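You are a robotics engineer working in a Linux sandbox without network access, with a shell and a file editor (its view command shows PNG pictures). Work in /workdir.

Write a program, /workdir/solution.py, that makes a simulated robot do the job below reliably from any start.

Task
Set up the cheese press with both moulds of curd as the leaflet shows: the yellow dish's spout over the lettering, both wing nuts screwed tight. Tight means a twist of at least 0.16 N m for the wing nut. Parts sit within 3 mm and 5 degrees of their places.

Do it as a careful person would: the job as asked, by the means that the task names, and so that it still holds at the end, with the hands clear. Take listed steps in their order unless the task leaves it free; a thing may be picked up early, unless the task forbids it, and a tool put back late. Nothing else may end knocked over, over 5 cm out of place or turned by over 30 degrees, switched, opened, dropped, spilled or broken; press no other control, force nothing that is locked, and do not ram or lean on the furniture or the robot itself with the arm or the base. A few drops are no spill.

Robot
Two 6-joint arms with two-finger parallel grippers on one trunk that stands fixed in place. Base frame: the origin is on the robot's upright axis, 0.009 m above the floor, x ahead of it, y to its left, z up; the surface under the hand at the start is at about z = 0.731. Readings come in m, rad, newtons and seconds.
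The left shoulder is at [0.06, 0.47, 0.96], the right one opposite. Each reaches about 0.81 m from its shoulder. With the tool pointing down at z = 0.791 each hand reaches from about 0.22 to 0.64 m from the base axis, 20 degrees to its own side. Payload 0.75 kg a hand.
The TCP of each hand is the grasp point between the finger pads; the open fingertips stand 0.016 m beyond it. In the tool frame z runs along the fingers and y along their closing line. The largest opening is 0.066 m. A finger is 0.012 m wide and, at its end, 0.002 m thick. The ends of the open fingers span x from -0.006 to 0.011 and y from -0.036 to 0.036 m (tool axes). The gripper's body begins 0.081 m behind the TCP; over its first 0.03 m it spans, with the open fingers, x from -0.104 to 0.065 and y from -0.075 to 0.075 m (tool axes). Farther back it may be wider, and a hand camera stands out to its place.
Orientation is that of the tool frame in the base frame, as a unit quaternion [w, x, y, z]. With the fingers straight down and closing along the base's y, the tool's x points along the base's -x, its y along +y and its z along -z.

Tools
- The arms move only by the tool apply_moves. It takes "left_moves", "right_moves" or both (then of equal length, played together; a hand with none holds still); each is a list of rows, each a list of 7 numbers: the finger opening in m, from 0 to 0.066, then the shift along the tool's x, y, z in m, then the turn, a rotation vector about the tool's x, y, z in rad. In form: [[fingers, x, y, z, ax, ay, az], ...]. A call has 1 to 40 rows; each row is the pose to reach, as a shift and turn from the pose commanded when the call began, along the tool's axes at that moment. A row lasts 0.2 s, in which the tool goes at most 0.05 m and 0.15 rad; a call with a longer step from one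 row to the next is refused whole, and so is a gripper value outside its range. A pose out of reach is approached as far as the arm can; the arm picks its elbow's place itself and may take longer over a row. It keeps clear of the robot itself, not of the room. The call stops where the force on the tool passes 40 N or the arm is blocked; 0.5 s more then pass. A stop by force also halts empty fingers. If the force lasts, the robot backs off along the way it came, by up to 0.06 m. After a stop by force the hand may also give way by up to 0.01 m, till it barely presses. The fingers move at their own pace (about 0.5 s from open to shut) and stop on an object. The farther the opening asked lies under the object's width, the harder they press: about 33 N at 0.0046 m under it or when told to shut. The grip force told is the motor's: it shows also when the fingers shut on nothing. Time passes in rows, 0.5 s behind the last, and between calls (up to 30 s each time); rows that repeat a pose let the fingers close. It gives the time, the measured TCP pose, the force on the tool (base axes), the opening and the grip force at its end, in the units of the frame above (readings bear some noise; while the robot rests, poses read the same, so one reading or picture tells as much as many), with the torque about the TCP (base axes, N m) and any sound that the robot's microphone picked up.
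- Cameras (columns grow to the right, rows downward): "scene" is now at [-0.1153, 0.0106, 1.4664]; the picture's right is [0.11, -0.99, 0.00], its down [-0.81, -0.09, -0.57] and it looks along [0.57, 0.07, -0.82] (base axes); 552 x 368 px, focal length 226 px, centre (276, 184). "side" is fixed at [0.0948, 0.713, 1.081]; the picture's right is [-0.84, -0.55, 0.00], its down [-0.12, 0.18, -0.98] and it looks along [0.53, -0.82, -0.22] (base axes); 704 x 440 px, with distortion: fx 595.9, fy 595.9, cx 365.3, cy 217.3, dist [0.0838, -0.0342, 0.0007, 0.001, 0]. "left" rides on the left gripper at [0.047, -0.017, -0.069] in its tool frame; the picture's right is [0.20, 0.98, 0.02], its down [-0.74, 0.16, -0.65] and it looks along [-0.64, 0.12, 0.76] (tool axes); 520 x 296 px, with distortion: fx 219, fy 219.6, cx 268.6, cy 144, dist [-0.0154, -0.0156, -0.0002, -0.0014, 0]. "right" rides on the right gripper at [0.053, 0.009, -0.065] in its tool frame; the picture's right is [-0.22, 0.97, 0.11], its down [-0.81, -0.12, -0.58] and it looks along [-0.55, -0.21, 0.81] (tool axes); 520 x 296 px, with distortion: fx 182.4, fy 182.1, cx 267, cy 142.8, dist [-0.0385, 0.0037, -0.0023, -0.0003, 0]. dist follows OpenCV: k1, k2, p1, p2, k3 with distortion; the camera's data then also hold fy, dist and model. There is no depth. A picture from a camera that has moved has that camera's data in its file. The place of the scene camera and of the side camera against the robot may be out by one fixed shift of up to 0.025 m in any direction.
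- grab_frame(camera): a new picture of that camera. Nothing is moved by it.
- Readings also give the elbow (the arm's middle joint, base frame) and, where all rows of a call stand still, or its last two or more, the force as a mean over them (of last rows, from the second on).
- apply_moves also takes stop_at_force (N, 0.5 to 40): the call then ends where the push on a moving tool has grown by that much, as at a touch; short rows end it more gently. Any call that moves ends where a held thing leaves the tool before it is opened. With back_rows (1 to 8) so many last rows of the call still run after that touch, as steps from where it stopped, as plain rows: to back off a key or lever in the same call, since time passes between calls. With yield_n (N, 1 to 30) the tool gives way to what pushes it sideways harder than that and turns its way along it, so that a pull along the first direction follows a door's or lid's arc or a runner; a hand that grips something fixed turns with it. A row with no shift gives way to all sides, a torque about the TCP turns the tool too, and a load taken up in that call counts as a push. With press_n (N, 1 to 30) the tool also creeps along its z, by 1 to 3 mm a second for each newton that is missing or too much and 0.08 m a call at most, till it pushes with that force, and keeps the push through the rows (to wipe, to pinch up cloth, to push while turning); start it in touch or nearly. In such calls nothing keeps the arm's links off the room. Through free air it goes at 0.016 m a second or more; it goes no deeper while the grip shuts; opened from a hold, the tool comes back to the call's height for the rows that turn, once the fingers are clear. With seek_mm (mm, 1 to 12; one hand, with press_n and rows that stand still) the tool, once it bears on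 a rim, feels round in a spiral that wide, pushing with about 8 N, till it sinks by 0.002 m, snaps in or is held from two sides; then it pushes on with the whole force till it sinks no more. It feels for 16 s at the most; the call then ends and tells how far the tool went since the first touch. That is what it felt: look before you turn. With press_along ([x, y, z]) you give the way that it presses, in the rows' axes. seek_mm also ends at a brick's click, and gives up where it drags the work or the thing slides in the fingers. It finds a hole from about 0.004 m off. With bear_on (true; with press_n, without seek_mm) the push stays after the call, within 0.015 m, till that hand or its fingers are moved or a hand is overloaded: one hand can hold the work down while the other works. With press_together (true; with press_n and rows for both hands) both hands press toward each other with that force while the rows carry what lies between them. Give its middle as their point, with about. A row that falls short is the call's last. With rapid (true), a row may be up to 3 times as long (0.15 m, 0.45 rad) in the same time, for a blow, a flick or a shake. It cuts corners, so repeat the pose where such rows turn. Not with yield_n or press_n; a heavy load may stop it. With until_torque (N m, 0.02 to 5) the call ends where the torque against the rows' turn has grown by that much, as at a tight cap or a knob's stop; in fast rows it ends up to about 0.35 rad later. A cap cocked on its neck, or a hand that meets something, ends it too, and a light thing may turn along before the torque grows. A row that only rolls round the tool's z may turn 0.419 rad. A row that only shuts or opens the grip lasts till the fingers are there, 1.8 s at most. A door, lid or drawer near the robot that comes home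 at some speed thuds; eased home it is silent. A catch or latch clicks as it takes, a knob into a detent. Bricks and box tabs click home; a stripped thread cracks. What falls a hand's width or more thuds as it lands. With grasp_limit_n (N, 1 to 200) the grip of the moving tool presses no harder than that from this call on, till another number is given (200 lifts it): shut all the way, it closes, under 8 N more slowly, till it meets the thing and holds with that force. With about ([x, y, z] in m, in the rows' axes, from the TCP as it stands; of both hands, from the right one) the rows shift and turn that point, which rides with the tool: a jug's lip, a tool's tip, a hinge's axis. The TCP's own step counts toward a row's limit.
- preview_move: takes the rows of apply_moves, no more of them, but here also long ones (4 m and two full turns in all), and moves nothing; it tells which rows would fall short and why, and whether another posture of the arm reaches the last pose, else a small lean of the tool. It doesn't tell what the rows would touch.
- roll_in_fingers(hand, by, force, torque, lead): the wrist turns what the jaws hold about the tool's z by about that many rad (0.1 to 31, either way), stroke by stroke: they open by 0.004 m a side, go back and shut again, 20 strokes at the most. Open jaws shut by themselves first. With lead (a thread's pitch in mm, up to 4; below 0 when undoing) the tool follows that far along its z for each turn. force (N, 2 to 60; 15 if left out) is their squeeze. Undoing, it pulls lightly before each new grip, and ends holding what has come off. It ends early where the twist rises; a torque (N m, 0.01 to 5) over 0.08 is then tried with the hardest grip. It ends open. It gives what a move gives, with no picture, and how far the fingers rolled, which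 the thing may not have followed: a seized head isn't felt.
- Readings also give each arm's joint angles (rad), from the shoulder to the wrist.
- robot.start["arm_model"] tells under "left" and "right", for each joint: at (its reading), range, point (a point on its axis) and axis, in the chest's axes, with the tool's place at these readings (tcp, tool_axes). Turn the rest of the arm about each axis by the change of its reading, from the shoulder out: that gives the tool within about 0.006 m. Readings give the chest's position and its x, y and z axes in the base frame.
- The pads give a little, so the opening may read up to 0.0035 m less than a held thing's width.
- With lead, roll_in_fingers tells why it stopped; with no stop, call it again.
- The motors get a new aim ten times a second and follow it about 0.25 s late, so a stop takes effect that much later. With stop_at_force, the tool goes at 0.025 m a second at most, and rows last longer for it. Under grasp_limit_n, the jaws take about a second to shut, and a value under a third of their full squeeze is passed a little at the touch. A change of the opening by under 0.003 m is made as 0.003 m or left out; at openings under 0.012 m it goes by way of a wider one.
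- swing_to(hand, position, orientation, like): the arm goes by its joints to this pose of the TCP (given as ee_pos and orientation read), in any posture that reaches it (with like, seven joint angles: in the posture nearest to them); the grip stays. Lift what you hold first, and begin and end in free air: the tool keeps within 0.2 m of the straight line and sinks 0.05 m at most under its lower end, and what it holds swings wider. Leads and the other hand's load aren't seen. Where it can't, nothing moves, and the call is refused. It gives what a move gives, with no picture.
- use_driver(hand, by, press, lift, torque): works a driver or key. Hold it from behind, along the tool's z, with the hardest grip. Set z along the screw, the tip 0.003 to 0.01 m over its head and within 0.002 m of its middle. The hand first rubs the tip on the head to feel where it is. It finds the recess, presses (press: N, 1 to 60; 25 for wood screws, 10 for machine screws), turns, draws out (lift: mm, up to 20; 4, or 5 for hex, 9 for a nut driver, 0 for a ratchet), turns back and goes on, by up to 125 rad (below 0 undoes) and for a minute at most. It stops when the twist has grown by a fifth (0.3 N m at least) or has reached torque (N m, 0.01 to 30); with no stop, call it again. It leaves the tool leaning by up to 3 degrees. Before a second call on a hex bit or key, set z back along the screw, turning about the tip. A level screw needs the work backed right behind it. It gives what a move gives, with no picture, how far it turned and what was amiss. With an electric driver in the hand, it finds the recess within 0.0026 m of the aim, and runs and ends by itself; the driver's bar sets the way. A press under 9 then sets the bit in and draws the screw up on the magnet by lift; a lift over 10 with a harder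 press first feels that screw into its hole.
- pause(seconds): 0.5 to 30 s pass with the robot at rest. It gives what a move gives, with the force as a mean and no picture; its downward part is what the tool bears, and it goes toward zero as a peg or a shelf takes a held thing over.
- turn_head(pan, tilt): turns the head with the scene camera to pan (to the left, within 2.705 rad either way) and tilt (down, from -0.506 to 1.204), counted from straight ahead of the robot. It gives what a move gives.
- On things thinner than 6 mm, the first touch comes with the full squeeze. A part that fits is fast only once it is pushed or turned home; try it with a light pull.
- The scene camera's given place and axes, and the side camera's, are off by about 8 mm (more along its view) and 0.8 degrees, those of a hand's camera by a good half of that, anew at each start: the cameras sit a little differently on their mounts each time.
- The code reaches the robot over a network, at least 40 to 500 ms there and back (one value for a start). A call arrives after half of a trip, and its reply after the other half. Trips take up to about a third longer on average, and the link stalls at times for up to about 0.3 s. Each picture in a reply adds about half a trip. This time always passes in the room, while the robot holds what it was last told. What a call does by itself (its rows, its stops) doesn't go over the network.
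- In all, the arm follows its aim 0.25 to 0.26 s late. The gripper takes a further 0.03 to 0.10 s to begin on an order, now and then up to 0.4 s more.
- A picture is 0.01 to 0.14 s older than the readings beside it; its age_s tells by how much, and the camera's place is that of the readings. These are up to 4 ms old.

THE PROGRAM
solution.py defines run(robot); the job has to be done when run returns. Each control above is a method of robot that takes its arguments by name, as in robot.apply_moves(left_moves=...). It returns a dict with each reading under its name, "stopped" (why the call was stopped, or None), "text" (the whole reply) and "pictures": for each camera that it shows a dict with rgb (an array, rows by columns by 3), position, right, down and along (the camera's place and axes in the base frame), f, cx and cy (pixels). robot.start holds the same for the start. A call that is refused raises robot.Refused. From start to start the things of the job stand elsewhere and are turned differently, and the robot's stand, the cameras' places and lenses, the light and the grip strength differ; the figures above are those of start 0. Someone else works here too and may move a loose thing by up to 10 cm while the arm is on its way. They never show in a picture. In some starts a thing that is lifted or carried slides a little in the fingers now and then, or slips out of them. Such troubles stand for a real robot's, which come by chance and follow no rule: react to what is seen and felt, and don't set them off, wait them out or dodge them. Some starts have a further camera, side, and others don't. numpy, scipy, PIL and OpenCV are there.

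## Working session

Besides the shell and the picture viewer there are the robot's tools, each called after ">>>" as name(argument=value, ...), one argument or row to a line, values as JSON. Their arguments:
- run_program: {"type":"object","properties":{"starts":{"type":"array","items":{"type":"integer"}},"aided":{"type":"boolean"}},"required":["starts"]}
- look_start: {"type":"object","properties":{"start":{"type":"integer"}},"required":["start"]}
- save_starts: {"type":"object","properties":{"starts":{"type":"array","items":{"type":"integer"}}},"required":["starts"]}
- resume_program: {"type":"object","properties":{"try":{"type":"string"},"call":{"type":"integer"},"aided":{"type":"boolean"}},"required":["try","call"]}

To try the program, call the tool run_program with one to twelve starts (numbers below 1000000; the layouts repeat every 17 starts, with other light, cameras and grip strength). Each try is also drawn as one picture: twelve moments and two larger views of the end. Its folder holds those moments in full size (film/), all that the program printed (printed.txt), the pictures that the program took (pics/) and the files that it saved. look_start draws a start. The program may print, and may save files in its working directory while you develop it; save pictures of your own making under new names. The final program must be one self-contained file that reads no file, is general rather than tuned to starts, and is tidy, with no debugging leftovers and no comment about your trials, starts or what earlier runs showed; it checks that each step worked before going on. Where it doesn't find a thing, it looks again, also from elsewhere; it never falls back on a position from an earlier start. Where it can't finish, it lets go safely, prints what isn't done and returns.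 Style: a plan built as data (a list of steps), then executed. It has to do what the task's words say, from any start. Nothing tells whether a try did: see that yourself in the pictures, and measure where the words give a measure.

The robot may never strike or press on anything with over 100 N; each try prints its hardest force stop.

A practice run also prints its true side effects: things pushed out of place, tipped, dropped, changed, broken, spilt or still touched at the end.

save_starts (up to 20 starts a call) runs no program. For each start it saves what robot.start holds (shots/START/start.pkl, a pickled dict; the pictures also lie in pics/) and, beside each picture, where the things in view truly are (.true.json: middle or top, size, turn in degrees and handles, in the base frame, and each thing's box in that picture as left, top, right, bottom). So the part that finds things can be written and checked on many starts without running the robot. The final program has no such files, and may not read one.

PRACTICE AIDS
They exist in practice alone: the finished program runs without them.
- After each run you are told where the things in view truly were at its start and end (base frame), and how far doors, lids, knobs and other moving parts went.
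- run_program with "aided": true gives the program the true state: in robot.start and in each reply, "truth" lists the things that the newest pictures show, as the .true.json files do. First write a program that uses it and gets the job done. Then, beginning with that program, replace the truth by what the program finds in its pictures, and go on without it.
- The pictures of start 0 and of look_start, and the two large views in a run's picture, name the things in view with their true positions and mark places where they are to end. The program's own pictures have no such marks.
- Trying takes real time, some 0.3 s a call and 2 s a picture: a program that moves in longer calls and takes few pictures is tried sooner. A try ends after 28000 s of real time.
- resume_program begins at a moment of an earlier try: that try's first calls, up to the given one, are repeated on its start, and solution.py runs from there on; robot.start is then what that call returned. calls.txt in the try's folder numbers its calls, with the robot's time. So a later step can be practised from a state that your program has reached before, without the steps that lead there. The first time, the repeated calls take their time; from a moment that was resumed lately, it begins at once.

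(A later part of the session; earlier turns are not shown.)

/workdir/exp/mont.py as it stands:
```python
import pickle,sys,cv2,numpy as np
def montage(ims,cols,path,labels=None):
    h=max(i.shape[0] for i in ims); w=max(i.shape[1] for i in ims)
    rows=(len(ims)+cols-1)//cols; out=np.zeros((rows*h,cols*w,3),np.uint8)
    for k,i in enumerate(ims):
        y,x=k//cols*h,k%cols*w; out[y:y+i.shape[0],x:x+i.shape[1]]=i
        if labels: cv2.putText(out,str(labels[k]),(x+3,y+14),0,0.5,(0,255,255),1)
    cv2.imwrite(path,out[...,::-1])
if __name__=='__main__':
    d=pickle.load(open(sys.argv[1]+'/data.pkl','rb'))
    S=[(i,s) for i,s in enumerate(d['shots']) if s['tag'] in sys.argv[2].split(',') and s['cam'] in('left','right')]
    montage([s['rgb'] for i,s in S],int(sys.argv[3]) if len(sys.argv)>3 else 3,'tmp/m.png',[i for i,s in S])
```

```bash
cd /workdir && cat src/40_arm.py src/45_planning.py
```

```text
# ----------------------------------------------------------------------- arms

class Machine:
    """The robot, with its newest readings."""

    def __init__(self, robot):
        self.robot, self.readings = robot, dict(robot.start)

    def call(self, control, **arguments):
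        try:
            reply = getattr(self.robot, control)(**arguments)
        except self.robot.Refused as refusal:
            raise Setback(f"{control} was refused: {refusal}") from refusal
        self.readings.update(reply)
        return reply

    def picture(self, camera):
        return self.call("grab_frame", camera=camera)["pictures"][camera]


class Arm:
    """Moves one soft arm to true poses, leading each joint by its friction and sag."""

    FRICTION = np.array([2, 13, 8, 3, 4, 4]) * 1e-3
    SAG = np.array([0, 41, 21, 30, 30, 0]) * 1e-3
    load = hold = None    # the part in the fingers, and its pose in the tool's axes

    def __init__(self, machine, side):
        self.machine, self.side, self.linkage = machine, side, Linkage(side)
        self.command = self.stance().reading
        self.opening = OPEN
        self.friction, self.trim = self.FRICTION, np.zeros(6)

    def read(self, name):
        return np.array(self.machine.readings[f"{self.side}_{name}"])

    def stance(self):
        R = Rotation.from_quat(np.roll(self.read("orientation"), -1)).as_matrix()
        return Stance(self.linkage, np.delete(self.read("joint angles"), 2) * self.linkage.signs,
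                      pose(R, self.read("ee_pos")), float(self.read("grip_width")))

    @property
    def T(self):
        return self.stance().T

    @property
    def q(self):
        stance = self.stance()
        exact = self.linkage.solve(stance.T)
        return exact if np.abs(exact - stance.q).max() < 0.05 else stance.q

    def balls(self):
        stance = self.stance()
        return np.r_[stance.balls(), carried(stance.T, hand_balls(stance.width)[::5])]

    def joints(self, T):
        q = self.linkage.solve(T)
        if np.min(leeway(q)) < 0:
            raise Setback(f"out of the {self.side} arm's reach")
        return q

    def led(self, q, sense):
        """The pose to command for joints that are to arrive from these directions."""
        axes, points, tool = self.linkage.chain(q)
        lever = (np.cross((points[3] + tool[:3, 3]) / 2 - points, UP) * axes).sum(1)
        aim = q + sense * self.friction + lever * self.SAG + self.trim
        return self.linkage.read_pose(aim)

    def play(self, commands, **options):
        for first in range(0, len(commands), 40):
            batch = commands[first:first + 40]
            rows = [[float(self.opening), *twist(np.eye(4), inv(self.command) @ T).tolist()]
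                    for T in batch]
            reply = self.machine.call("apply_moves", **{f"{self.side}_moves": rows}, **options)
            self.command = batch[-1]
            if self.load:
                self.load.T = self.T @ self.hold
            if reply["stopped"]:
                self.command = self.stance().reading
                raise Setback(f"the {self.side} arm was stopped: {reply['stopped']}")

    def follow(self, path, free=True):
        """Pass through joint readings, one a row. In free air the miss trims later leads."""
        commands, sense = [self.command], 0
        for before, q in zip([self.q, *path], path):
            sense = np.clip(sense + (q - before) / 1.2e-3, -1, 1)
            commands += line(commands[-1], self.led(q, sense), 0.048, 0.145)
        self.play(commands[1:] + commands[-1:])
        if free:
            miss = 0.35 * (path[-1] - self.q)
            self.trim = np.clip(self.trim + miss, -0.02, 0.02)
            self.friction = np.clip(self.friction + miss * sense, 0, 2 * self.FRICTION)

    def glide(self, end, step=0.015, free=True):
        """Go to a pose along a straight line."""
        self.follow(self.joints(np.array(line(self.T, end, step, min(0.11, 12 * step)))), free)

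    def travel(self, route):
        """Go from each of these joint readings to the next by the joints' straight way."""
        path = []
        for start, end in zip(route, route[1:]):
            tools = [self.linkage.read_pose(q) for q in np.linspace(start, end, 11)]
            steps = np.array([twist(*pair) for pair in zip(tools, tools[1:])])
            rows = 10 * max(norm(steps[:, :3]).max() / 0.028, norm(steps[:, 3:]).max() / 0.11)
            path += list(np.linspace(start, end, int(np.ceil(rows)) + 1)[1:])
        self.follow(path or route[-1:])

    def reach(self, T, tolerance=1.5 * MM):
        for step in (0.008, 0.004, 0.004):
            self.glide(T, step)
            if norm(twist(self.T, T)[:3]) < tolerance:
                break

    def feel_down(self, end, step, sway=0.0):
        """Sink straight onto a pose while the wrist sways the tool about, to find a way in."""
        over = shifted(end, (self.T[2, 3] - end[2, 3]) * UP)
        path = self.joints(np.array(line(over, end, step, 1)))
        rows = np.arange(len(path))[::-1, None]
        path[:, 3:] += sway / HAND * np.sin(rows * (1.15, 0.8, 0.5)) * np.minimum(rows / 4, 1)
        self.follow(path, free=False)

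    def swing(self, q):
        """Go by the robot's own path, which also makes its commanded pose known."""
        T = self.led(q, np.sign(q - self.q))
        self.machine.call("swing_to", hand=self.side, position=T[:3, 3].tolist(),
                          orientation=np.roll(Rotation.from_matrix(T[:3, :3]).as_quat(), 1).tolist(),
                          like=np.insert(q * self.linkage.signs, 2, 0).tolist())
        self.command = T

    def grip(self, opening, **options):
        self.opening = np.clip(opening, 0, OPEN)
        self.play([self.led(self.q, 0)] * 2, **options)
        return self.stance().width


# ------------------------------------------------------------------- planning

# Where the pads may pinch each kind: x, y, z, turn of the tool, width, and a cost.
PINCHES = {
    "dish": [(x, y, 14, turn + flip, 3, cost) for flip in (0, 180) for x, y, turn, cost in [
        (0, 40.6, 0, 0), (-30, 40.6, 0, 1), (30, 40.6, 0, 1), (-30, -40.6, 0, 1), (30, -40.6, 0, 1),
        (-83, 0, 90, 2), (83, 0, 90, 2)]],
    "mould": [(0, 0, 53, 0, 58, 0)],
    "follower": [(0, 0, 33, 0, 25, 0)],
    "beam": [(x, 0, 9, 0, 32, abs(x) / 12) for x in (0, -20, 20, -40, 40, -80, 80, -116, 116)],
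    "nut": [(0, 0, 5.5, 0, 19, 0), (0, 0, 15, 90, 50, 4)],
}
SYMMETRIES = {kind: np.array([pose(rz(angle * DEG)) for angle in range(0, 360, step)])
              for kind, step in dict(dish=360, mould=10, follower=10, beam=180, nut=180).items()}
LEVERS = np.array([0.65, 0.65, 0.45, 0.22, 0.25, 0.1])    # farthest travel per radian of each joint
ABOVE_FINGERS = 14 * DEG    # how far over its middle a hand's picture is free of the fingers
HOVER = 0.04
NEVER = 1e3


@dataclass(eq=False)
class Grasp:
    """A way to hold a part: the tool's pose in the part's axes."""

    T: np.ndarray
    width: float
    cost: float = 0.0

    @property
    def opening(self):
        return min(OPEN, self.width + 0.013)


def grasps(part):
    found = []
    cants = (0, -10, 10, -16, 16, -21, 21) if part.kind == "beam" else (0,)
    for (*point, turn, width, cost), lean, cant in product(
            PINCHES[part.kind], np.arange(-67.5, 68, 7.5), cants):
        R = rz(turn * DEG) @ rx(cant * DEG) @ ry(lean * DEG) @ FINGERS_DOWN
        grasp = Grasp(pose(R, np.array(point) * MM * part.gauge.scale - R @ PAD),
                      width * MM * part.gauge.scale, cost + (cant / 12) ** 2)
        hand = carried(grasp.T, hand_balls(grasp.opening))
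        rise = max(0, 2 * MM - (hand[:, 2] - hand[:, 3]).min())
        grasp.T = shifted(grasp.T, rise * UP)
        body = carried(part.T @ grasp.T, GRIPPER_BALLS)
        if rise < 6 * MM and (part.distance(body[:, :3]) - body[:, 3]).min() > 2 * MM:
            found.append(grasp)
    return found


def cramp(q):
    """A cost that grows as joint readings near their limits."""
    room = leeway(q)
    return np.where(room > 0.06, (np.maximum(0.4 - room, 0) / 0.2) ** 2, NEVER)


def strain(linkage, tools, rise):
    """How awkward tool poses are for an arm, which must also reach a little above them."""
    raised = tools + pose(None, rise * UP) - np.eye(4)
    lean = np.arccos(np.clip(-tools[..., 2, 2], -1, 1))
    return (lean / 0.7) ** 2 + np.maximum(cramp(linkage.solve(tools)), cramp(linkage.solve(raised)))


@dataclass
class Transfer:
    """One arm takes a part with the tool at a pose, maybe only to set it down on the way."""

    arm: Arm
    grasp: Grasp
    tool: np.ndarray
    cost: float
    stopover: np.ndarray = None


class Planner:
    """Chooses grasps, resting places, viewpoints and routes that the arms can manage."""

    def __init__(self, scene, arms):
        self.scene, self.arms = scene, arms

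    def other(self, arm):
        return self.arms[arm is self.arms[0]]

    def crowding(self, arm, tool, grasp, part, rise):
        """A cost that grows as the open hand, on its way down, comes near other things."""
        hand = carried(tool, hand_balls(grasp.opening))
        if self.scene.heights(hand).min() < -MM:
            return NEVER
        balls = np.r_[hand, hand + (0, 0, rise / 2, 0), hand + (0, 0, rise, 0),
                      link_balls(arm.linkage, arm.linkage.solve(tool))]
        gap = self.scene.gaps(balls, part, 0.014).min()
        return ((0.014 - gap) / 0.007) ** 2 + 10 * (gap < 2 * MM) if gap > -2 * MM else NEVER

    def hold(self, arm, grasp, part, poses, rise=HOVER):
        """The easiest way to have a grasp on the part at one of these poses: cost and tool."""
        tools = (np.array(poses)[:, None] @ SYMMETRIES[part.kind] @ grasp.T).reshape(-1, 4, 4)
        strains = strain(arm.linkage, tools, rise)
        best = NEVER, None
        for index in np.argsort(strains):
            if strains[index] >= best[0]:
                break
            cost = strains[index] + self.crowding(arm, tools[index], grasp, part, rise)
            if cost < best[0]:
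                best = cost, tools[index]
        return best

    def holds(self, ways, part, poses, rise=HOVER):
        found = {way: self.hold(*way, part, poses, rise) for way in ways}
        return {way: (way[1].cost + cost, tool) for way, (cost, tool) in found.items()
                if cost < NEVER}

    def transfer(self, part, goals, rise):
        """The next move of a part: to one of its goals, or to a place for a better grasp."""
        ways = list(product(self.arms, grasps(part)))
        picks, places = self.holds(ways, part, [part.T]), self.holds(ways, part, goals, rise)
        options = [Transfer(*way, tool, cost + places[way][0])
                   for way, (cost, tool) in picks.items() if way in places]
        if picks and places and min((option.cost for option in options), default=NEVER) > 7:
            options += self.relays(part, picks, places)
        if not options:
            raise Setback(f"no arm can get at the {part.kind}")
        return min(options, key=lambda option: option.cost)

    def resting_places(self, part):
        """Free, level places in front of the robot at which the part can stand."""
        scene, places = self.scene, []
        foot = part.shape.points[::3] * scene.gauge.scale * (1, 1, 0)
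        angles = np.arange(0, 360 / len(SYMMETRIES[part.kind]), 20) * DEG
        front = scene.board.spot(0, -BOARD[1], 0)[0] - 0.13
        for x, y, angle in product(np.arange(max(front, 0.29), 0.63, 0.025),
                                   np.arange(-0.4, 0.41, 0.04), angles):
            T = pose(rz(angle), (x, y, 0))
            floor = scene.floor(apply(T, foot))
            T[2, 3] = floor.max()
            if np.ptp(floor) < 3 * MM:
                balls = np.insert(apply(T, foot + 0.015 * UP), 3, 0, axis=1)
                if scene.gaps(balls, part).min() > 0.02 and balls[:, 0].min() > PLATFORM[0] + 0.04:
                    places.append(T)
        return np.array(places).reshape(-1, 4, 4)

    def relays(self, part, picks, places):
        spots = self.resting_places(part)
        variants = spots[:, None] @ SYMMETRIES[part.kind]

        def ranked(holds):
            ways = sorted(holds, key=lambda way: holds[way][0])[:40]
            return ways, np.array([
                holds[arm, grasp][0] + strain(arm.linkage, variants @ grasp.T, HOVER).min(1)
                for arm, grasp in ways])

        def easiest(holds, ways, costs, spot):
            tried = [(way, *self.hold(*way, part, [spot]))
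                     for way in (ways[index] for index in np.argsort(costs)[:3])]
            return min(((way[1].cost + holds[way][0] + cost, way) for way, cost, _ in tried),
                       key=lambda entry: entry[0])

        (takers, taking), (setters, setting) = ranked(picks), ranked(places)
        for index in np.argsort(taking.min(0) + setting.min(0))[:25]:
            first, way = easiest(picks, takers, taking[:, index], spots[index])
            second, _ = easiest(places, setters, setting[:, index], spots[index])
            if first + second < NEVER:
                yield Transfer(*way, picks[way][1], first + second + 5, spots[index])

    def clearance(self, arm):
        """A function that tells how far the arm and its load stay from all else."""
        hand, other = hand_balls(max(arm.opening, arm.stance().width)), self.other(arm).balls()
        if arm.load:
            rim = apply(arm.hold, arm.load.shape.points[::2] * self.scene.gauge.scale)
            hand = np.r_[hand, np.insert(rim, 3, 0, axis=1)]

        def gap(q):
            balls = np.r_[carried(arm.linkage.true_pose(q), hand), link_balls(arm.linkage, q)]
            apart = cdist(balls[:, :3], other[:, :3]) - balls[:, 3:] - other[:, 3]
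            return min(self.scene.gaps(balls, arm.load).min(), self.scene.heights(balls).min(),
                       apart.min() - 0.02)

        return gap

    def route(self, arm, goal):
        """Joint readings to pass through on a short and clear way to the goal."""
        gap, start, risks = self.clearance(arm), arm.q, {}
        least = min(0.009, gap(start), gap(goal)) - 3 * MM

        def detours(q):
            T = arm.linkage.true_pose(q)
            outward = rz(arm.linkage.bearing(T[:3, 3]))[:, 0]
            found = np.r_[
                arm.linkage.solve(np.array([
                    shifted(T, up * UP - back * outward)
                    for up, back in product((0.05, 0.1, 0.16, 0.23), (0, 0.07, 0.16))])),
                q - np.outer((0.2, 0.4), (0, 1, 0, 0, 0, 0))]
            return [q, *found[leeway(found) > 0.03]]

        def length(path):
            return norm(np.diff(path, axis=0) * LEVERS).sum()

        def risk(*leg):
            key = np.array(leg).tobytes()
            if key not in risks:
                risks[key] = 0
                samples = np.linspace(*leg, int(length(leg) / 0.015) + 1)
                for q in np.r_[samples[4::5], samples]:
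                    room = gap(q)
                    if room < least:
                        risks[key] = NEVER
                        break
                    risks[key] += 0.3 * max(0, 1 - room / 0.03) ** 2
            return risks[key]

        best, chosen = NEVER, None
        for path in sorted(([start, *vias, goal] for vias in product(detours(start), detours(goal))),
                           key=length):
            cost = length(path)
            for index in (0, 2, 1):
                cost += risk(*path[index:index + 2]) if cost < best else 0
            if cost < best:
                best, chosen = cost, path
        if chosen is None:
            raise Setback(f"no clear way for the {arm.side} arm")
        return chosen

    def viewpoint(self, arm, target, distances, cost):
        """Joint readings for a look at a point; cost tells how poor a pose of the camera is."""
        cameras = np.array([
            pose(rz(azimuth * DEG) @ rx(-(90 + dip) * DEG) @ rz(roll * DEG), target)
            @ pose(rx(-ABOVE_FINGERS), -distance * UP) for azimuth, dip, roll, distance
            in product(range(0, 360, 20), (22, 38, 55), (-70, -35, 0, 35, 70), distances)])
        q, gap = arm.linkage.solve(cameras @ inv(arm.linkage.mount)), self.clearance(arm)
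        efforts = 0.3 * cramp(q) + 0.5 * norm((q - arm.q) * LEVERS)
        found = {}
        for index in np.argsort(efforts + 20 * norm(cameras[:, :3, 3] - target)):
            if len(found) < 90 and leeway(q[index]) > 0.1 and gap(q[index]) > 0.022:
                found[index] = efforts[index] + cost(cameras[index])
        if not found:
            raise Setback(f"the {arm.side} arm finds no place to look from")
        return q[min(found, key=found.get)]
```

```bash
cd /workdir && cat src/50_eyes.py src/60_handling.py exp/harness.py exp/e7.py exp/tr.sh exp/v.py exp/dev.py build.py
```

```text
# -------------------------------------------------------------------- looking

# Poses of the right hand about its shoulder, mirrored for the left one:
# distance, bearing, height, and the tool's lean, roll and lean aside.
PARK = (0.32, -25, 1.03, 0, 0, 0)
SURVEY = [(0.42, -5, 0.99, 0, 5, 0), (0.55, 3, 0.98, 10, 70, 0), (0.60, 24, 1.0, 25, 145, 0),
          (0.50, 42, 1.0, 10, 60, -20), (0.34, 25, 0.99, 15, -25, 0), (0.53, 45, 1.0, 0, -45, 0),
          (0.62, 43, 1.0, 30, -135, 0), (0.48, 15, 0.99, 0, -80, 20)]


def station(arm, distance, bearing, height, lean, roll, aside):
    mirror = -SIDES[arm.side] * DEG
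    point = arm.linkage.shoulder * [1, 1, 0] + rz(mirror * bearing) @ (distance, 0, height)
    return arm.joints(arm.linkage.reaching(point, lean * DEG, mirror * roll, mirror * aside))


class Eyes:
    """Takes pictures and keeps the scene up to date."""

    def __init__(self, machine, arms):
        self.machine, self.arms = machine, arms
        self.scene = self.head = None
        self.blanks = {}    # per arm a view with nothing hidden but its own fingers

    def hide_arms(self, view, own=None, arms=None):
        for arm in arms or self.arms:
            stance = arm.stance()
            for slab in finger_slabs(stance.width):
                view.hide_hull(apply(stance.T, slab))
            if arm is not own:
                view.hide_balls(stance.balls())
        return view

    def overview(self):
        view = View(self.machine.picture("scene"))
        if self.head is not None:
            view.T = self.head
        return self.hide_arms(view)

    def view(self, arm):
        view = HandView(self.machine.picture(arm.side), arm.stance())
        view.T = view.expected()
        return self.hide_arms(view, arm)

    def tour(self, arm):
        views = []
        for stop in SURVEY:
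            arm.swing(station(arm, *stop))
            self.machine.call("pause", seconds=0.5)
            views.append(HandView(self.machine.picture(arm.side), arm.stance()))
        arm.swing(station(arm, *PARK))
        arm.linkage.mount = camera_mount(views)
        for view in views:
            view.T = view.expected()
            for slab in finger_slabs(view.stance.width):
                view.hide_hull(apply(view.stance.T, slab))
        self.blanks[arm] = views[0]
        return views

    def survey(self):
        for arm in self.arms:
            arm.follow(arm.q + np.linspace(0, 1, 5)[1:, None] * [0, -0.22, 0.1, 0, 0.1, 0])
        for arm in self.arms:
            arm.swing(station(arm, *PARK))
        self.machine.call("turn_head", pan=-0.1, tilt=0.82)
        overview = self.overview()
        score, board, base = find_press(overview)
        views = [view for arm in self.arms for view in self.tour(arm)]
        self.scene = scene = Scene(board, base)
        scene.calibrate(overview, views, rough=True)
        scene.find_leaflet([overview])
        area = around(board.at - (0.02, 0, 0), np.array([0.28, 0.58]))
        for kind in KINDS:
            scene.parts += filter(None, [scene.search(kind, [overview, *views], area, scene.parts)])
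        scene.calibrate(overview, views, rough=False)
        self.head = overview.T

    def locate(self, arm, part, slack, guesses=(), blurs=COARSE):
        """Fit one part to a hand's picture, also from other guessed poses; tell the likeness."""
        view, others = self.view(arm), [other for other in self.scene.parts if other is not part]
        best = -1
        for T in [part.T, *guesses]:
            guess = part.posed(T)
            adjust([view], [guess], [anchor(guess, slack)], blurs, others)
            score = likeness([view], guess, others)
            if score > best + 0.02:
                best, part.T = score, guess.T
        return best

    def inspect(self, arms, part, blurs=MEDIUM):
        """Fit a part and the press to the hands' pictures, as the first hand places them."""
        scene, base = self.scene, self.scene.base
        views = [self.view(arm) for arm in arms]
        stack = [other for other in scene.seated.values() if other not in (base, part)]
        ties = [anchor(base, RESTING, pose(righted(base.T), [*base.at[:2], scene.board.at[2]])),
                anchor(part, GRIPPED), *(bond(other, base, SNUG) for other in stack),
                *(anchor(view, spread(1.5 * MM, 0.3 * DEG)) for view in views[1:])]
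        adjust(views, [base, part, *stack], ties, blurs, scene.parts)
        if arms[0].load is part:
            arms[0].hold = inv(arms[0].T) @ part.T
        return likeness(views, part, scene.parts)

    def doubt(self, arm, helper, part, guide):
        """A function that tells how ill the helper's camera places a part against its guide."""
        prior = np.diag(spread(3 * MM, 0.01) ** -2)
        rim = part.world(part.shape.points[part.shape.points[:, 2] < 3 * MM]) - part.at
        weights = np.r_[1, 1, 0.3, 0, 0, (rim ** 2).sum(1).mean() * (part.kind in KEYED)]

        def information(view):
            own, other = (view.information(thing, self.scene.parts, part.at) + prior
                          for thing in (part, guide))
            return own @ np.linalg.solve(own + other, other)

        def cost(camera):
            view = self.hide_arms(self.blanks[helper].moved(camera), arms=[arm])
            return 2 * np.log(weights @ np.diag(np.linalg.inv(known + information(view))))

        known = information(self.view(arm))
        return cost
# ------------------------------------------------------------------- handling

# Where each kind belongs, in millimetres of the kind that guides it:
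# distance from the middle, height at rest, and height at which the guide begins.
SEATS = {
    "dish": ("base", 0, DECK, RAIL_TOP),
    "mould": ("dish", RING_X, DISH_FLOOR, RING_TOP),
    "follower": ("mould", 0, CURD_TOP, MOULD_TOP),
    "beam": ("base", 0, DECK + DISH_FLOOR + CURD_TOP + FOLLOWER_TOP, STUD_TOP),
    "nut": ("base", STUD_X, STUD_TOP - 5, STUD_TOP),
}


class Seat:
    """One place on the press; side is -1 on the left, 1 on the right and 0 in the middle."""

    def __init__(self, scene, kind, side):
        guide, x, self.rest, self.entry = SEATS[kind]
        self.guide = scene.seated.get((guide, side)) or scene.seated[guide, 0]
        self.kind, self.x = kind, side * x
        self.rise = max(HOVER, (self.entry - self.rest + 20) * MM)

    def point(self, height):
        return self.guide.spot(self.x, 0, height)

    def goals(self):
        turns = np.arange(0, 180, 15) * DEG if self.kind == "nut" else [0]
        return [pose(righted(self.guide.T) @ rz(turn), self.point(self.rest)) for turn in turns]

    def turn(self, part):
        """How far the part has yet to turn about the upright."""
        period = KEYED.get(self.kind)
        return wrap(heading(self.guide.T) - heading(part.T), period) if period else 0.0

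    def pose(self, part, height):
        return pose(rz(self.turn(part)) @ righted(part.T), self.point(height))

    def offset(self, part):
        return part.at - self.point(self.rest)

    def holds(self, part):
        offset = self.offset(part)
        return (norm(offset[:2]) < 2.5 * MM and offset[2] < 2 * MM
                and tilt(part.T) < (15 if self.kind == "nut" else 3) * DEG)


class Hands:
    """Takes parts up and puts them in their seats."""

    def __init__(self, eyes):
        self.eyes, self.scene, self.arms = eyes, eyes.scene, eyes.arms
        self.planner = Planner(self.scene, self.arms)

    def go(self, arm, q):
        if np.abs(arm.q - q).max() > 0.03:
            arm.travel(self.planner.route(arm, q))

    def park(self, arm):
        self.go(arm, station(arm, *PARK))

    def observe(self, arm, part, seat):
        """Bring the other hand's camera to where this one works; give both arms."""
        helper, target = self.planner.other(arm), seat.point(seat.entry + 8)
        if part.kind == "beam":
            target = max((seat.guide.spot(x, 0, seat.entry) for x in (-STUD_X, STUD_X)),
                         key=lambda stud: stud @ arm.T[:3, 0])
        helper.opening = OPEN
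        doubt = self.eyes.doubt(arm, helper, part, seat.guide)
        self.go(helper, self.planner.viewpoint(helper, target, (0.13, 0.17, 0.22, 0.3), doubt))
        return arm, helper

    def pick(self, part, move):
        arm, relative = move.arm, inv(part.T) @ move.tool
        self.park(self.planner.other(arm))
        arm.opening = move.grasp.opening
        self.go(arm, arm.joints(shifted(move.tool, HOVER * UP)))
        for height in (0.55 * HOVER, 0):
            before = part.T
            seen = self.eyes.locate(arm, part, RESTING)
            if seen < 0.3 or norm(twist(before, part.T)[:3]) > 0.01:
                raise Setback(f"the {part.kind} is no longer where it was")
            arm.reach(shifted(part.T @ relative, height * UP))
        width = arm.grip(0)
        arm.load, arm.hold = part, inv(arm.T) @ part.T
        arm.glide(shifted(arm.T, HOVER * UP), 0.006)
        self.check_hold(arm)

    def check_hold(self, arm):
        part = arm.load
        if self.eyes.locate(arm, part, GRIPPED) < 0.25:
            raise Setback(f"the {part.kind} is not in the fingers")
        arm.hold = inv(arm.T) @ part.T

    def carry(self, arm, goals, rise):
        """Bring the load over the easiest of these poses; give the tool's pose down there."""
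        grasp = Grasp(inv(arm.hold), arm.stance().width)
        _, tool = self.planner.hold(arm, grasp, arm.load, goals, rise)
        if tool is None:
            raise Setback(f"the {arm.load.kind} sits too awkwardly in the fingers")
        self.go(arm, arm.joints(shifted(tool, rise * UP)))
        self.check_hold(arm)
        return tool

    def release(self, arm, rise):
        arm.load = None
        arm.grip(arm.stance().width + 0.014)
        arm.glide(shifted(arm.T, rise * UP), 0.008)

    def set_down(self, arm, spot):
        self.carry(arm, [spot], HOVER)
        arm.feel_down(pose(righted(arm.load.T), spot[:3, 3] - 2 * MM * UP) @ inv(arm.hold), 3 * MM)
        self.release(arm, HOVER)

    def enter(self, watchers, seat, sway):
        """Line the load up over its seat and ease it in; tell whether it has entered."""
        arm, part = watchers[0], watchers[0].load
        for _ in range(3):
            arm.reach(seat.pose(part, seat.entry + 5) @ inv(arm.hold), 2 * MM)
            self.eyes.inspect(watchers, part)
            if norm(seat.offset(part)[:2]) + 0.1 * abs(seat.turn(part)) < 2.5 * MM:
                break
        arm.feel_down(seat.pose(part, seat.entry - 8) @ inv(arm.hold), 0.5 * MM, sway)
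        self.eyes.inspect(watchers, part)
        return part.at[2] < seat.point(seat.entry - 1.5)[2]

    def insert(self, arm, seat):
        part = arm.load
        self.carry(arm, seat.goals(), seat.rise)
        arm.glide(seat.pose(part, seat.entry + 14) @ inv(arm.hold), 0.008)
        watchers = self.observe(arm, part, seat)
        for sway in np.array([1, 1.5, 2.2, 3]) * MM:
            self.eyes.inspect(watchers, part)
            if self.enter(watchers, seat, sway):
                break
            arm.glide(shifted(arm.T, 0.012 * UP), 0.004)
        else:
            raise Setback(f"the {part.kind} does not go in")
        if seat.entry - seat.rest > 8:
            arm.feel_down(seat.pose(part, seat.rest - 3) @ inv(arm.hold), 1.5 * MM, 0.5 * MM)
            self.eyes.inspect(watchers, part)
        self.release(arm, seat.rise)
        if self.eyes.inspect(watchers, part) < 0.3 or not seat.holds(part):
            raise Setback(f"the {part.kind} does not sit right")

    def fit(self, kind, side):
        """Move a loose part of this kind to its seat, by way of a resting place if need be."""
        scene, seat = self.scene, Seat(self.scene, kind, side)
        part = max((part for part in scene.parts
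                    if part.kind == kind and part not in scene.seated.values()),
                   key=lambda part: side * scene.base.local(part.at)[0])
        for _ in range(4):
            move = self.planner.transfer(part, seat.goals(), seat.rise)
            self.pick(part, move)
            if move.stopover is None:
                self.insert(move.arm, seat)
                scene.seated[kind, side] = part
                return
            self.set_down(move.arm, move.stopover)
        raise Setback(f"found no good grasp on the {kind}")

    def find_again(self, part):
        """Search for a part around its last known place, then farther afield."""
        scene, views = self.scene, []
        known = [other for other in scene.parts if other is not part]
        target = np.r_[part.at[:2], scene.board.at[2]]

        def sameness(camera):
            return sum(3 * (unit(camera[:3, 3] - target) @ unit(view.at - target)) ** 2
                       for view in views) + 3 * camera[2, 2]

        for arm in self.arms:
            self.park(arm)
        overview = self.eyes.overview()
        arm = self.arms[int(target[1] < 0)]
        arm.opening = OPEN
        for _ in range(3):
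            self.go(arm, self.planner.viewpoint(arm, target, (0.28, 0.34), sameness))
            views.append(self.eyes.view(arm))
        found = scene.search(part.kind, [overview, *views], around(target, 0.16), known)
        if found is None:
            raise Setback(f"cannot find the {part.kind}")
        part.T = found.T
import pickle,os,time
np.set_printoptions(precision=1,suppress=True,linewidth=200,legacy='1.25')
NAMES={'whey dish':'dish','filled curd mould':'mould','wooden follower':'follower','press beam':'beam','wing nut':'nut','cheese press base':'base','press parts board':'board'}
MID=dict(dish=(0,-14.75,12),mould=(0,0,35),follower=(0,0,25),beam=(0,0,10),nut=(0,0,12),base=(0,0,87),board=(0,0,-2))
class Rec:
    def __init__(s,robot): s.r=robot; s.n=0; s.start=robot.start; s.Refused=robot.Refused; s.truth=robot.start.get('truth'); s.log=open('log.txt','w'); s.tape=open('tape.pkl','wb'); s.keep(s.start)
    def keep(s,r): pickle.dump((s.n,dict(r,pictures={c:{k:v for k,v in p.items() if k!='rgb'} for c,p in (r.get('pictures') or {}).items()})),s.tape); s.tape.flush()
    def __getattr__(s,name):
        def f(**k):
            s.n+=1; r=getattr(s.r,name)(**k); s.truth=r.get('truth',s.truth); s.keep(r)
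            if name!='grab_frame':
                h=k.get('hand') or ('left' if 'left_moves' in k else 'right')
                print(s.n,name,h,{a:(len(b) if 'moves' in a else b) for a,b in k.items() if a not in('hand','like','orientation','position')},*[r.get(a) for a in('clock','stopped',h+'_ee_pos',h+'_force',h+'_moment',h+'_grip_width',h+'_grasp_force')],[l for l in r['text'].split('\n') if not l.startswith(('left','right','chest','head','clock'))],file=s.log,flush=True)
            return r
        return f
class Pick(pickle.Pickler):
    def persistent_id(s,o):
        if isinstance(o,Rec): return 'robot'
        if (isinstance(o,type) or type(o).__name__=='function') and globals().get(o.__name__) is o and o.__module__==Rec.__module__: return o.__name__
        if isinstance(o,Shape): return ('shape',[k for k in SHAPES if SHAPES[k] is o][0])
class Unpick(pickle.Unpickler):
    def persistent_load(s,i): return REC if i=='robot' else SHAPES[i[1]] if isinstance(i,tuple) else globals()[i]
def dump(o,path):
    with open(path,'wb') as f: Pick(f).dump(o)
def checkpoint(state):
    dump(state,f'state{REC.n}.pkl'); print('checkpoint',REC.n)
def begin(robot):
    """returns the restored state when resuming, else None"""
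    global REC; REC=Rec(robot)
    if robot.start.get('clock',1)>0:
        run,n=open('/workdir/tmp/resume.txt').read().split(); REC.n=int(n)
        return Unpick(open(f'/workdir/runs/{run}/state{n}.pkl','rb')).load()
def truth(kind): return [(t['centre'],t['yaw'],t['tilt']) for t in REC.truth or [] if NAMES.get(t['name'])==kind]
def draw(view,parts,z=2,gam=0.8):
    im=cv2.resize((255*(view.image/255)**gam).astype(np.uint8),None,fx=z,fy=z,interpolation=cv2.INTER_CUBIC)
    for p in parts:
        L,uv,t,w=view.outline(p,parts)
        for u,tt in zip(uv,t):
            a=((u+.5)*z-.5)*16; cv2.line(im,tuple((a-tt*10).astype(int).tolist()),tuple((a+tt*10).astype(int).tolist()),(0,255,255),1,cv2.LINE_AA,4)
    return im
def snap(view,parts,name=''): cv2.imwrite(f'v{REC.n:04d}{name}.jpg',draw(view,parts)[...,::-1])
def trace():
    """print and snap what the eyes fit"""
    import builtins; F=open('trace.txt','w'); globals()['note']=print=lambda *a,**k:builtins.print(*a,file=F,flush=True)
    LAST=[]; old_view=Eyes.view
    def view(s,arm): v=old_view(s,arm); LAST.append(v); return v
    Eyes.view=view
    def tr(p):
        t=truth(p.kind); c=p.spot(*MID[p.kind])
        if not t: return 'no truth'
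        t=min(t,key=lambda t:norm(t[0]-c)); b=truth('base'); o=f'err {(c-t[0])*1e3} tilt {tilt(p.T)/DEG:.1f}/{t[2]}'
        return o
    def wrapf(cls,name,after):
        old=getattr(cls,name)
        def f(s,*a,**k):
            r=old(s,*a,**k); after(s,r,*a,**k); return r
        setattr(cls,name,f)
    def loc(s,r,arm,part,*a,**k):
        print(REC.n,'locate',part.kind,round(r,2),tr(part),'w %.1f'%(arm.stance().width*1e3),('pad',part.local(apply(arm.T,PAD))*1e3) if arm.load else '',flush=True); snap(LAST[-1],[part]); LAST.clear()
    def ins(s,r,arms,part,*a,**k):
        b=s.scene.base; print(REC.n,'inspect',part.kind,round(r,2),b.local(part.at)*1e3,'%.1f'%(wrap(heading(part.T)-heading(b.T),np.pi)/DEG),tr(part),'| base',tr(b).split(' tilt')[0],flush=True)
        for i,v in enumerate(LAST[-len(arms):]): snap(v,list({part,*s.scene.seated.values()}),'ab'[i])
        LAST.clear()
    wrapf(Eyes,'locate',loc); wrapf(Eyes,'inspect',ins)
    wrapf(Planner,'transfer',lambda s,t,part,*a:print(REC.n,'== transfer',part.kind,t.arm.side,'pad',apply(t.grasp.T,PAD)*1e3,'lean %.0f cant %.0f cost %.1f'%(180-tilt(t.tool)/DEG,np.arcsin(t.tool[2,1])/DEG,t.cost),'' if t.stopover is None else t.stopover[:3,3]*1e3,flush=True))
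PLAN=[('dish',0),('mould',-1),('mould',1),('follower',-1),('follower',1),('beam',0),('nut',-1),('nut',1)]
def run(robot):
    H=begin(robot); trace()
    if H is None:
        m=Machine(REC); H=Eyes(m,[Arm(m,h) for h in SIDES]); H.survey(); H=Hands(H); checkpoint(H)
    for kind,side in PLAN:
        if (kind,side) in H.scene.seated: continue
        for k in range(2):
            try: H.fit(kind,side); break
            except Setback as e:
                print(REC.n,'SETBACK',e)
                if 'no longer' not in str(e): return
                H.find_again(min((p for p in H.scene.parts if p.kind==kind and p not in H.scene.seated.values()),key=lambda p:min(norm(a.T[:3,3]-p.at) for a in H.arms)))
        else: return
        checkpoint(H)
#!/bin/bash
# tr.sh RUN [from] [to]: compact trace
awk -v a=${2:-0} -v b=${3:-99999} '$1>=a && $1<=b' /workdir/runs/$1/trace.txt | sed "s/  */ /g; s/\[ /[/g; s/inspect //; s/('pad', array(/pad/; s/))//; s/ | base err/ b/" | cut -c1-${W:-120}
"""v.py run cols scale names... [crop x0,y0,x1,y1 by env C]: montage of saved pictures -> tmp/m.png"""
import sys,cv2,glob,os
sys.path.insert(0,'/workdir/exp')
from mont import montage
run=glob.glob('/workdir/runs/'+sys.argv[1])[0]; F=[f for n in sys.argv[4:] for f in sorted(glob.glob(f'{run}/v{int(n):04d}*.jpg' if n.isdigit() else f'{run}/{n}'))]
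I=[cv2.imread(f)[...,::-1] for f in F]
if os.environ.get('C'):
    x0,y0,x1,y1=map(int,os.environ['C'].split(',')); I=[i[y0:y1,x0:x1] for i in I]
k=float(sys.argv[3]); montage([cv2.resize(i,None,fx=k,fy=k,interpolation=cv2.INTER_AREA if k<1 else cv2.INTER_CUBIC) for i in I],int(sys.argv[2]),'/workdir/tmp/m.png',[os.path.basename(f)[:-4] for f in F])
"""offline helpers: load src into this namespace"""
import glob,pickle,time,sys,os
sys.path.insert(0,'/workdir/exp')
from mont import montage
exec(compile(''.join(open(f).read() for f in sorted(glob.glob('/workdir/src/*.py'))),'/workdir/tmp/all.py','exec'))
open('/workdir/tmp/all.py','w').write(''.join(open(f).read() for f in sorted(glob.glob('/workdir/src/*.py'))))
np.set_printoptions(precision=2,suppress=True,linewidth=170,legacy='1.25')
NAMES={'whey dish':'dish','filled curd mould':'mould','wooden follower':'follower','press beam':'beam','wing nut':'nut','cheese press base':'base','press parts board':'board'}
MID=dict(dish=(0,-14.75,12),mould=(0,0,35),follower=(0,0,25),beam=(0,0,10),nut=(0,0,12),base=(0,0,87),board=(0,0,-2))
def draw(view,parts,z=1,gam=0.8,mask=True):
    im=(255*(view.image/255)**gam).astype(np.uint8)
    if mask: im[view.clear==0]=im[view.clear==0]*0.7+(0,0,70)
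    im=cv2.resize(im,None,fx=z,fy=z,interpolation=cv2.INTER_CUBIC)
    for p in parts:
        L,uv,t,w=view.outline(p,parts)
        for u,tt in zip(uv,t):
            a=((u+.5)*z-.5)*16; cv2.line(im,tuple((a-tt*10).astype(int).tolist()),tuple((a+tt*10).astype(int).tolist()),(0,255,255),1,cv2.LINE_AA,4)
    return im
def stance_of(r,h,link):
    w,x,y,z=r[h+'_orientation']
    return Stance(link,np.delete(r[h+'_joint angles'],2)*link.signs,pose(Rotation.from_quat([x,y,z,w]).as_matrix(),r[h+'_ee_pos']),r[h+'_grip_width'])
def truth_parts(T):
    """T: list of truth dicts (may repeat) -> Parts"""
    out=[];seen=[]
    b=[t for t in T if t['name']=='press parts board']; g=Gauge(b[0]['size'][0]/.9 if b else .96)
    for t in T:
        if t['name'] not in NAMES: continue
        k=NAMES[t['name']]; c=np.array(t['centre'])
        if any(k==a and norm(c-d)<.01 for a,d in seen): continue
        seen.append((k,c)); R=rz(t['yaw']*DEG); p=Part(k,pose(R,c-R@np.array(MID[k])*MM*g.scale),g); p.t=t; out.append(p)
    return out
exec(open('/workdir/exp/harness.py').read().split('def draw')[0])
np.set_printoptions(precision=2)
class Replay:
    class Refused(Exception): pass
    def __init__(s,run):
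        s.dir=glob.glob('/workdir/runs/'+run)[0]; f=open(s.dir+'/tape.pkl','rb'); s.tape={}
        while True:
            try: n,r=pickle.load(f); s.tape[n]=r
            except EOFError: break
        s.n=s.n0=min(s.tape); s.start=s.tape[s.n]
        files=sorted((f for f in glob.glob(s.dir+'/pics/*.png') if not os.path.basename(f).startswith('000_')),key=lambda f:int(os.path.basename(f).split('_')[0]))
        shots=[n for n in sorted(s.tape) if n>s.n0 and s.tape[n]['pictures']]; s.files=dict(zip(shots,files[-len(shots):]))
    def reply(s,n):
        r=s.tape[n]
        return dict(r,pictures={c:dict(p,rgb=cv2.imread(s.files[n])[...,::-1]) for c,p in r['pictures'].items()}) if n in s.files else r
    def __getattr__(s,name):
        if name.startswith("__"): raise AttributeError(name)
        def f(**k): s.n+=1; return s.reply(s.n)
        return f
def restore(run,n):
    global REC; REC=Replay(run); REC.n=n; return Unpick(open(f'{REC.dir}/state{n}.pkl','rb')).load()
def views_at(H,ns):
    """hand views taken at these call numbers of the restored run"""
    E=getattr(H,'eyes',H); out=[]
    for n in ns:
        [E.machine.readings.update(REC.tape[k]) for k in sorted(REC.tape) if k<n]; REC.n=n-1; cam=list(REC.tape[n]['pictures'])[0]; E.machine.robot=REC
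        out.append(E.view([a for a in E.arms if a.side==cam][0]))
    return out
"""build.py [extra files...]: concatenates src/*.py (+ extras, for experiments) into solution.py"""
import sys,glob
text=''.join(open(f).read().rstrip('\n')+'\n\n\n' for f in sorted(glob.glob('/workdir/src/*.py'))+sys.argv[1:]).rstrip('\n')+'\n'
compile(text,'solution.py','exec'); open('/workdir/solution.py','w').write(text); print(text.count('\n'),'lines')
```

```bash
cd /workdir && ls runs | tail -8; for s in 9 10 13; do echo "== $s"; exp/tr.sh 018_start$s | tail -14; done; echo == 0; exp/tr.sh 018_start0 185 262
```

```text
017_start0
017_start10
017_start13
017_start9
018_start0
018_start10
018_start13
018_start9
== 9
181 mould 0.67 [45.1 2.6 58.9] -39.7 err [-1.1 -1.1 -0.8] tilt 0.7/4 b [-1.4 -1. -1.4]
186 mould 0.69 [42.3 1.1 46.5] -40.0 err [-1.5 -1.4 1. ] tilt 0.4/3 b [-1.6 -1.2 -0.7]
189 mould 0.71 [43.2 1.2 42.8] -39.3 err [-1.1 -1.5 1.3] tilt 0.9/1 b [-1.1 -1.4 -0.7]
193 mould 0.72 [43.6 0.6 40.8] -39.2 err [-1.8 -0.9 -1.5] tilt 0.4/0 b [-0.8 -0.7 -1.7]
193 == transfer follower right pad [0. 0. 32.1] lean 15 cant 0 cost 1.1 
197 locate follower 0.79 err [-1.6 -0.5 -0.9] tilt 0.0/0 w 37.0 
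199 locate follower 0.71 err [-1.4 -0.6 -0.5] tilt 0.1/0 w 37.0 
203 locate follower 0.76 err [-1.2 -1.2 -2. ] tilt 0.7/1 w 23.8 pad[-0.3, -0.4, 33.5]
206 locate follower 0.76 err [-1.5 -1.7 -1.9] tilt 0.9/1 w 23.8 pad[-0.3, -0.6, 33.6]
211 follower 0.71 [-40.4 1.8 123.7] -89.9 err [-1. -0.4 -1.4] tilt 0.3/1 b [-1.3 -0.7 -1.4]
216 follower 0.7 [-41.2 0.7 117.1] -89.9 err [-1. -1.1 -1.6] tilt 0.3/1 b [-1.3 -1.2 -1.2]
219 follower 0.66 [-41.6 0.7 103.6] -90.0 err [-1. -0.5 -0.9] tilt 0.2/0 b [-1.2 -0.8 -1.4]
222 follower 0.56 [-41.5 4. 92.1] -89.6 err [0.6 -1. 0.3] tilt 4.0/1 b [-1.1 -0.7 -0.8]
226 follower 0.61 [-42.2 2.1 94.8] -89.6 err [-0.3 -0.8 2.8] tilt 1.3/0 b [-1.4 -0.8 -1. ]
== 10
141 mould 0.7 [40.5 1.4 59.5] 79.8 err [3.5 3.5 1. ] tilt 1.0/1 b [3.9 2.9 -0.3]
146 mould 0.73 [43.4 -0.4 47. ] 79.8 err [3.4 3. 1. ] tilt 0.8/1 b [3.6 2.8 -0.2]
149 mould 0.71 [40.7 -0.5 41.6] 79.7 err [3.9 3.2 0.8] tilt 0.7/1 b [4. 2.9 -0.2]
153 mould 0.72 [41.7 -0.8 41.2] 79.7 err [3. 3.7 0.4] tilt 0.9/0 b [3.8 2.7 -0. ]
153 == transfer follower left pad [0. 0. 32.] lean 7 cant -0 cost 0.5 
156 locate follower 0.79 err [3.1 3. 0.4] tilt 0.1/0 w 37.8 
159 locate follower 0.77 err [3.1 3. 0.2] tilt 0.2/0 w 37.8 
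164 locate follower 0.8 err [2.9 2.9 -0.2] tilt 0.5/0 w 23.8 pad[-0.1, 0.2, 32.9]
167 locate follower 0.79 err [4. 3. 1.1] tilt 0.5/0 w 23.8 pad[-0.1, 0.5, 32.4]
172 follower 0.79 [-41.8 0.8 121.7] -34.3 err [3.8 2.8 0.4] tilt 0.6/0 b [3.6 2.7 0.4]
175 follower 0.77 [-42. 0.6 113.8] -34.4 err [3. 3.1 0.6] tilt 0.5/0 b [3.3 2.5 0.3]
178 follower 0.81 [-41.7 2.4 100.5] -34.1 err [3.6 2.9 0.7] tilt 0.8/0 b [3.2 2.5 0.3]
181 follower 0.66 [-41.6 3.4 90.5] -34.1 err [3.8 3.2 -0.2] tilt 1.2/1 b [3.4 2.1 0.1]
185 follower 0.65 [-42. 4.1 90.6] -34.2 err [4.3 3.6 1.3] tilt 3.0/0 b [3.1 2.4 0.5]
== 13
137 mould 0.72 [42.7 -1.9 56. ] 40.3 err [-1.5 3. 0.4] tilt 1.3/2 b [-1.1 2.5 -0.6]
140 mould 0.72 [42. -0.2 48.7] 40.2 err [-1.1 2.2 -0.3] tilt 0.5/1 b [-1.1 2.6 -1. ]
143 mould 0.76 [41. 0.6 40.2] 40.2 err [-0.6 2.7 -0.7] tilt 0.3/0 b [-0.8 2.4 -1. ]
147 mould 0.72 [40.9 0.9 40.3] 40.4 err [-0.9 2.7 -0.5] tilt 0.6/0 b [-1.1 2.6 -0.9]
147 == transfer follower left pad [0. 0. 32.7] lean 45 cant -0 cost 4.9 
150 locate follower 0.82 err [-2.1 3. 0.1] tilt 0.2/0 w 38.1 
152 locate follower 0.79 err [-2.2 2.8 0.1] tilt 0.3/0 w 38.1 
156 locate follower 0.83 err [-1.6 3. 0.4] tilt 0.2/0 w 24.4 pad[-0.6, 0.3, 33.3]
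159 locate follower 0.73 err [-1.5 1.2 -0. ] tilt 0.8/1 w 24.4 pad[-0.5, 0.1, 33.3]
164 follower 0.81 [-44.5 1.3 121.7] 30.7 err [-1.7 2.1 0.2] tilt 0.2/0 b [-1.7 1.9 -0.9]
169 follower 0.81 [-44.1 0.9 109.9] 30.4 err [-2.2 2.4 0.4] tilt 0.8/1 b [-1.9 2.1 -1. ]
172 follower 0.75 [-44.9 0.3 94.7] 30.7 err [-1.8 2.9 0.6] tilt 1.8/0 b [-1.8 2.2 -0.8]
175 follower 0.59 [-44.6 -1.7 91.7] 30.8 err [-3. 3.4 0.5] tilt 2.8/1 b [-2. 1.9 -0.9]
179 follower 0.76 [-44.3 -1.3 91.3] 30.9 err [-2.4 3. 1.3] tilt 3.1/0 b [-1.6 2.1 -0.8]
== 0
185 mould 0.75 [40.9 1.2 40.6] -59.6 err [-7.5 -7.2 0.6] tilt 0.6/0 b [-6.5 -7.7 -0.5]
185 == transfer follower left pad [0. 0. 31.9] lean 38 cant -0 cost 8.9 [316.4 -0. 730. ]
189 locate follower 0.82 err [-0.2 -8.1 0.6] tilt 0.2/0 w 37.0 
193 locate follower 0.81 err [-0.5 -8.1 0.8] tilt 0.2/0 w 37.0 
197 locate follower 0.86 err [-1. -8.1 0.8] tilt 0.7/1 w 23.5 pad[0.5, 0.9, 34.3]
199 locate follower 0.77 err [-4.4 -4.7 0.9] tilt 0.4/0 w 23.5 pad[0.5, 1.1, 34.3]
202 == transfer follower right pad [0. 0. 31.9] lean 15 cant 0 cost 0.8 
205 locate follower 0.82 err [-4.9 -4.2 0.8] tilt 0.1/0 w 36.7 
208 locate follower 0.8 err [-5.2 -4.3 0.8] tilt 0.2/0 w 36.7 
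212 locate follower 0.76 err [-5.4 -4.9 1. ] tilt 0.5/0 w 23.5 pad[0.2, -0. , 33.1]
214 locate follower 0.75 err [-5.5 -7.7 0.1] tilt 0.5/1 w 23.5 pad[0.1, -0. , 33.2]
219 follower 0.72 [-42.3 1.3 124.2] -50.0 err [-6. -7.5 0.2] tilt 0.7/0 b [-6. -7.7 -0.7]
222 follower 0.72 [-43. 1.5 115.9] -50.1 err [-5.7 -7.4 0.2] tilt 0.3/1 b [-5.7 -7.8 -0.7]
225 follower 0.74 [-41.3 -0.2 101.9] -50.1 err [-6.7 -8.2 -0.4] tilt 0.4/0 b [-6.3 -8.2 -0.8]
228 follower 0.58 [-41.2 0.1 90.6] -50.3 err [-6.2 -8.2 -0.5] tilt 0.3/0 b [-6. -8.1 -1.1]
232 follower 0.67 [-41.3 0.1 90.4] -50.3 err [-6.2 -8.2 -0.2] tilt 0.5/0 b [-6.1 -8.2 -0.6]
232 == transfer follower right pad [0. 0. 31.9] lean 0 cant 0 cost 0.3 
235 locate follower 0.81 err [-9.1 -6.9 -0.6] tilt 0.2/0 w 37.5 
238 locate follower 0.82 err [-9. -6.7 -0.7] tilt 0.3/0 w 37.5 
242 locate follower 0.82 err [-9.5 -6.8 -0.2] tilt 0.8/1 w 23.5 pad[-0.2, 0. , 33.3]
244 locate follower 0.78 err [-7.2 -7. -0.6] tilt 0.4/0 w 23.5 pad[-0.3, 0. , 33.3]
249 follower 0.72 [41.6 -0.8 124.5] -19.4 err [-7.4 -7.6 -0.2] tilt 0.4/0 b [-6. -7.6 -0.6]
252 follower 0.65 [39. 1.2 117. ] -19.6 err [-6.9 -7. -0.8] tilt 1.4/0 b [-6.2 -7.8 -0.8]
255 follower 0.77 [40.5 0.5 102.1] -19.4 err [-7.5 -7.2 0.2] tilt 1.1/1 b [-6.3 -7.5 -0.6]
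258 follower 0.59 [40.5 0.5 90.1] -19.5 err [-6.6 -7.5 -0.9] tilt 0.5/0 b [-6. -7.5 -1.1]
262 follower 0.71 [39.8 0.3 90.3] -19.5 err [-6.9 -7. -0.1] tilt 0.5/0 b [-6.3 -7.4 -0.4]
262 == transfer beam right pad [0. 0. 14.1] lean 22 cant -21 cost 9.3 
```

```bash
cd /workdir && python exp/v.py 018_start9 2 0.7 186 226 && cp tmp/m.png tmp/m1.png && python exp/v.py 018_start10 2 0.7 185
```

```text
(no output)
```

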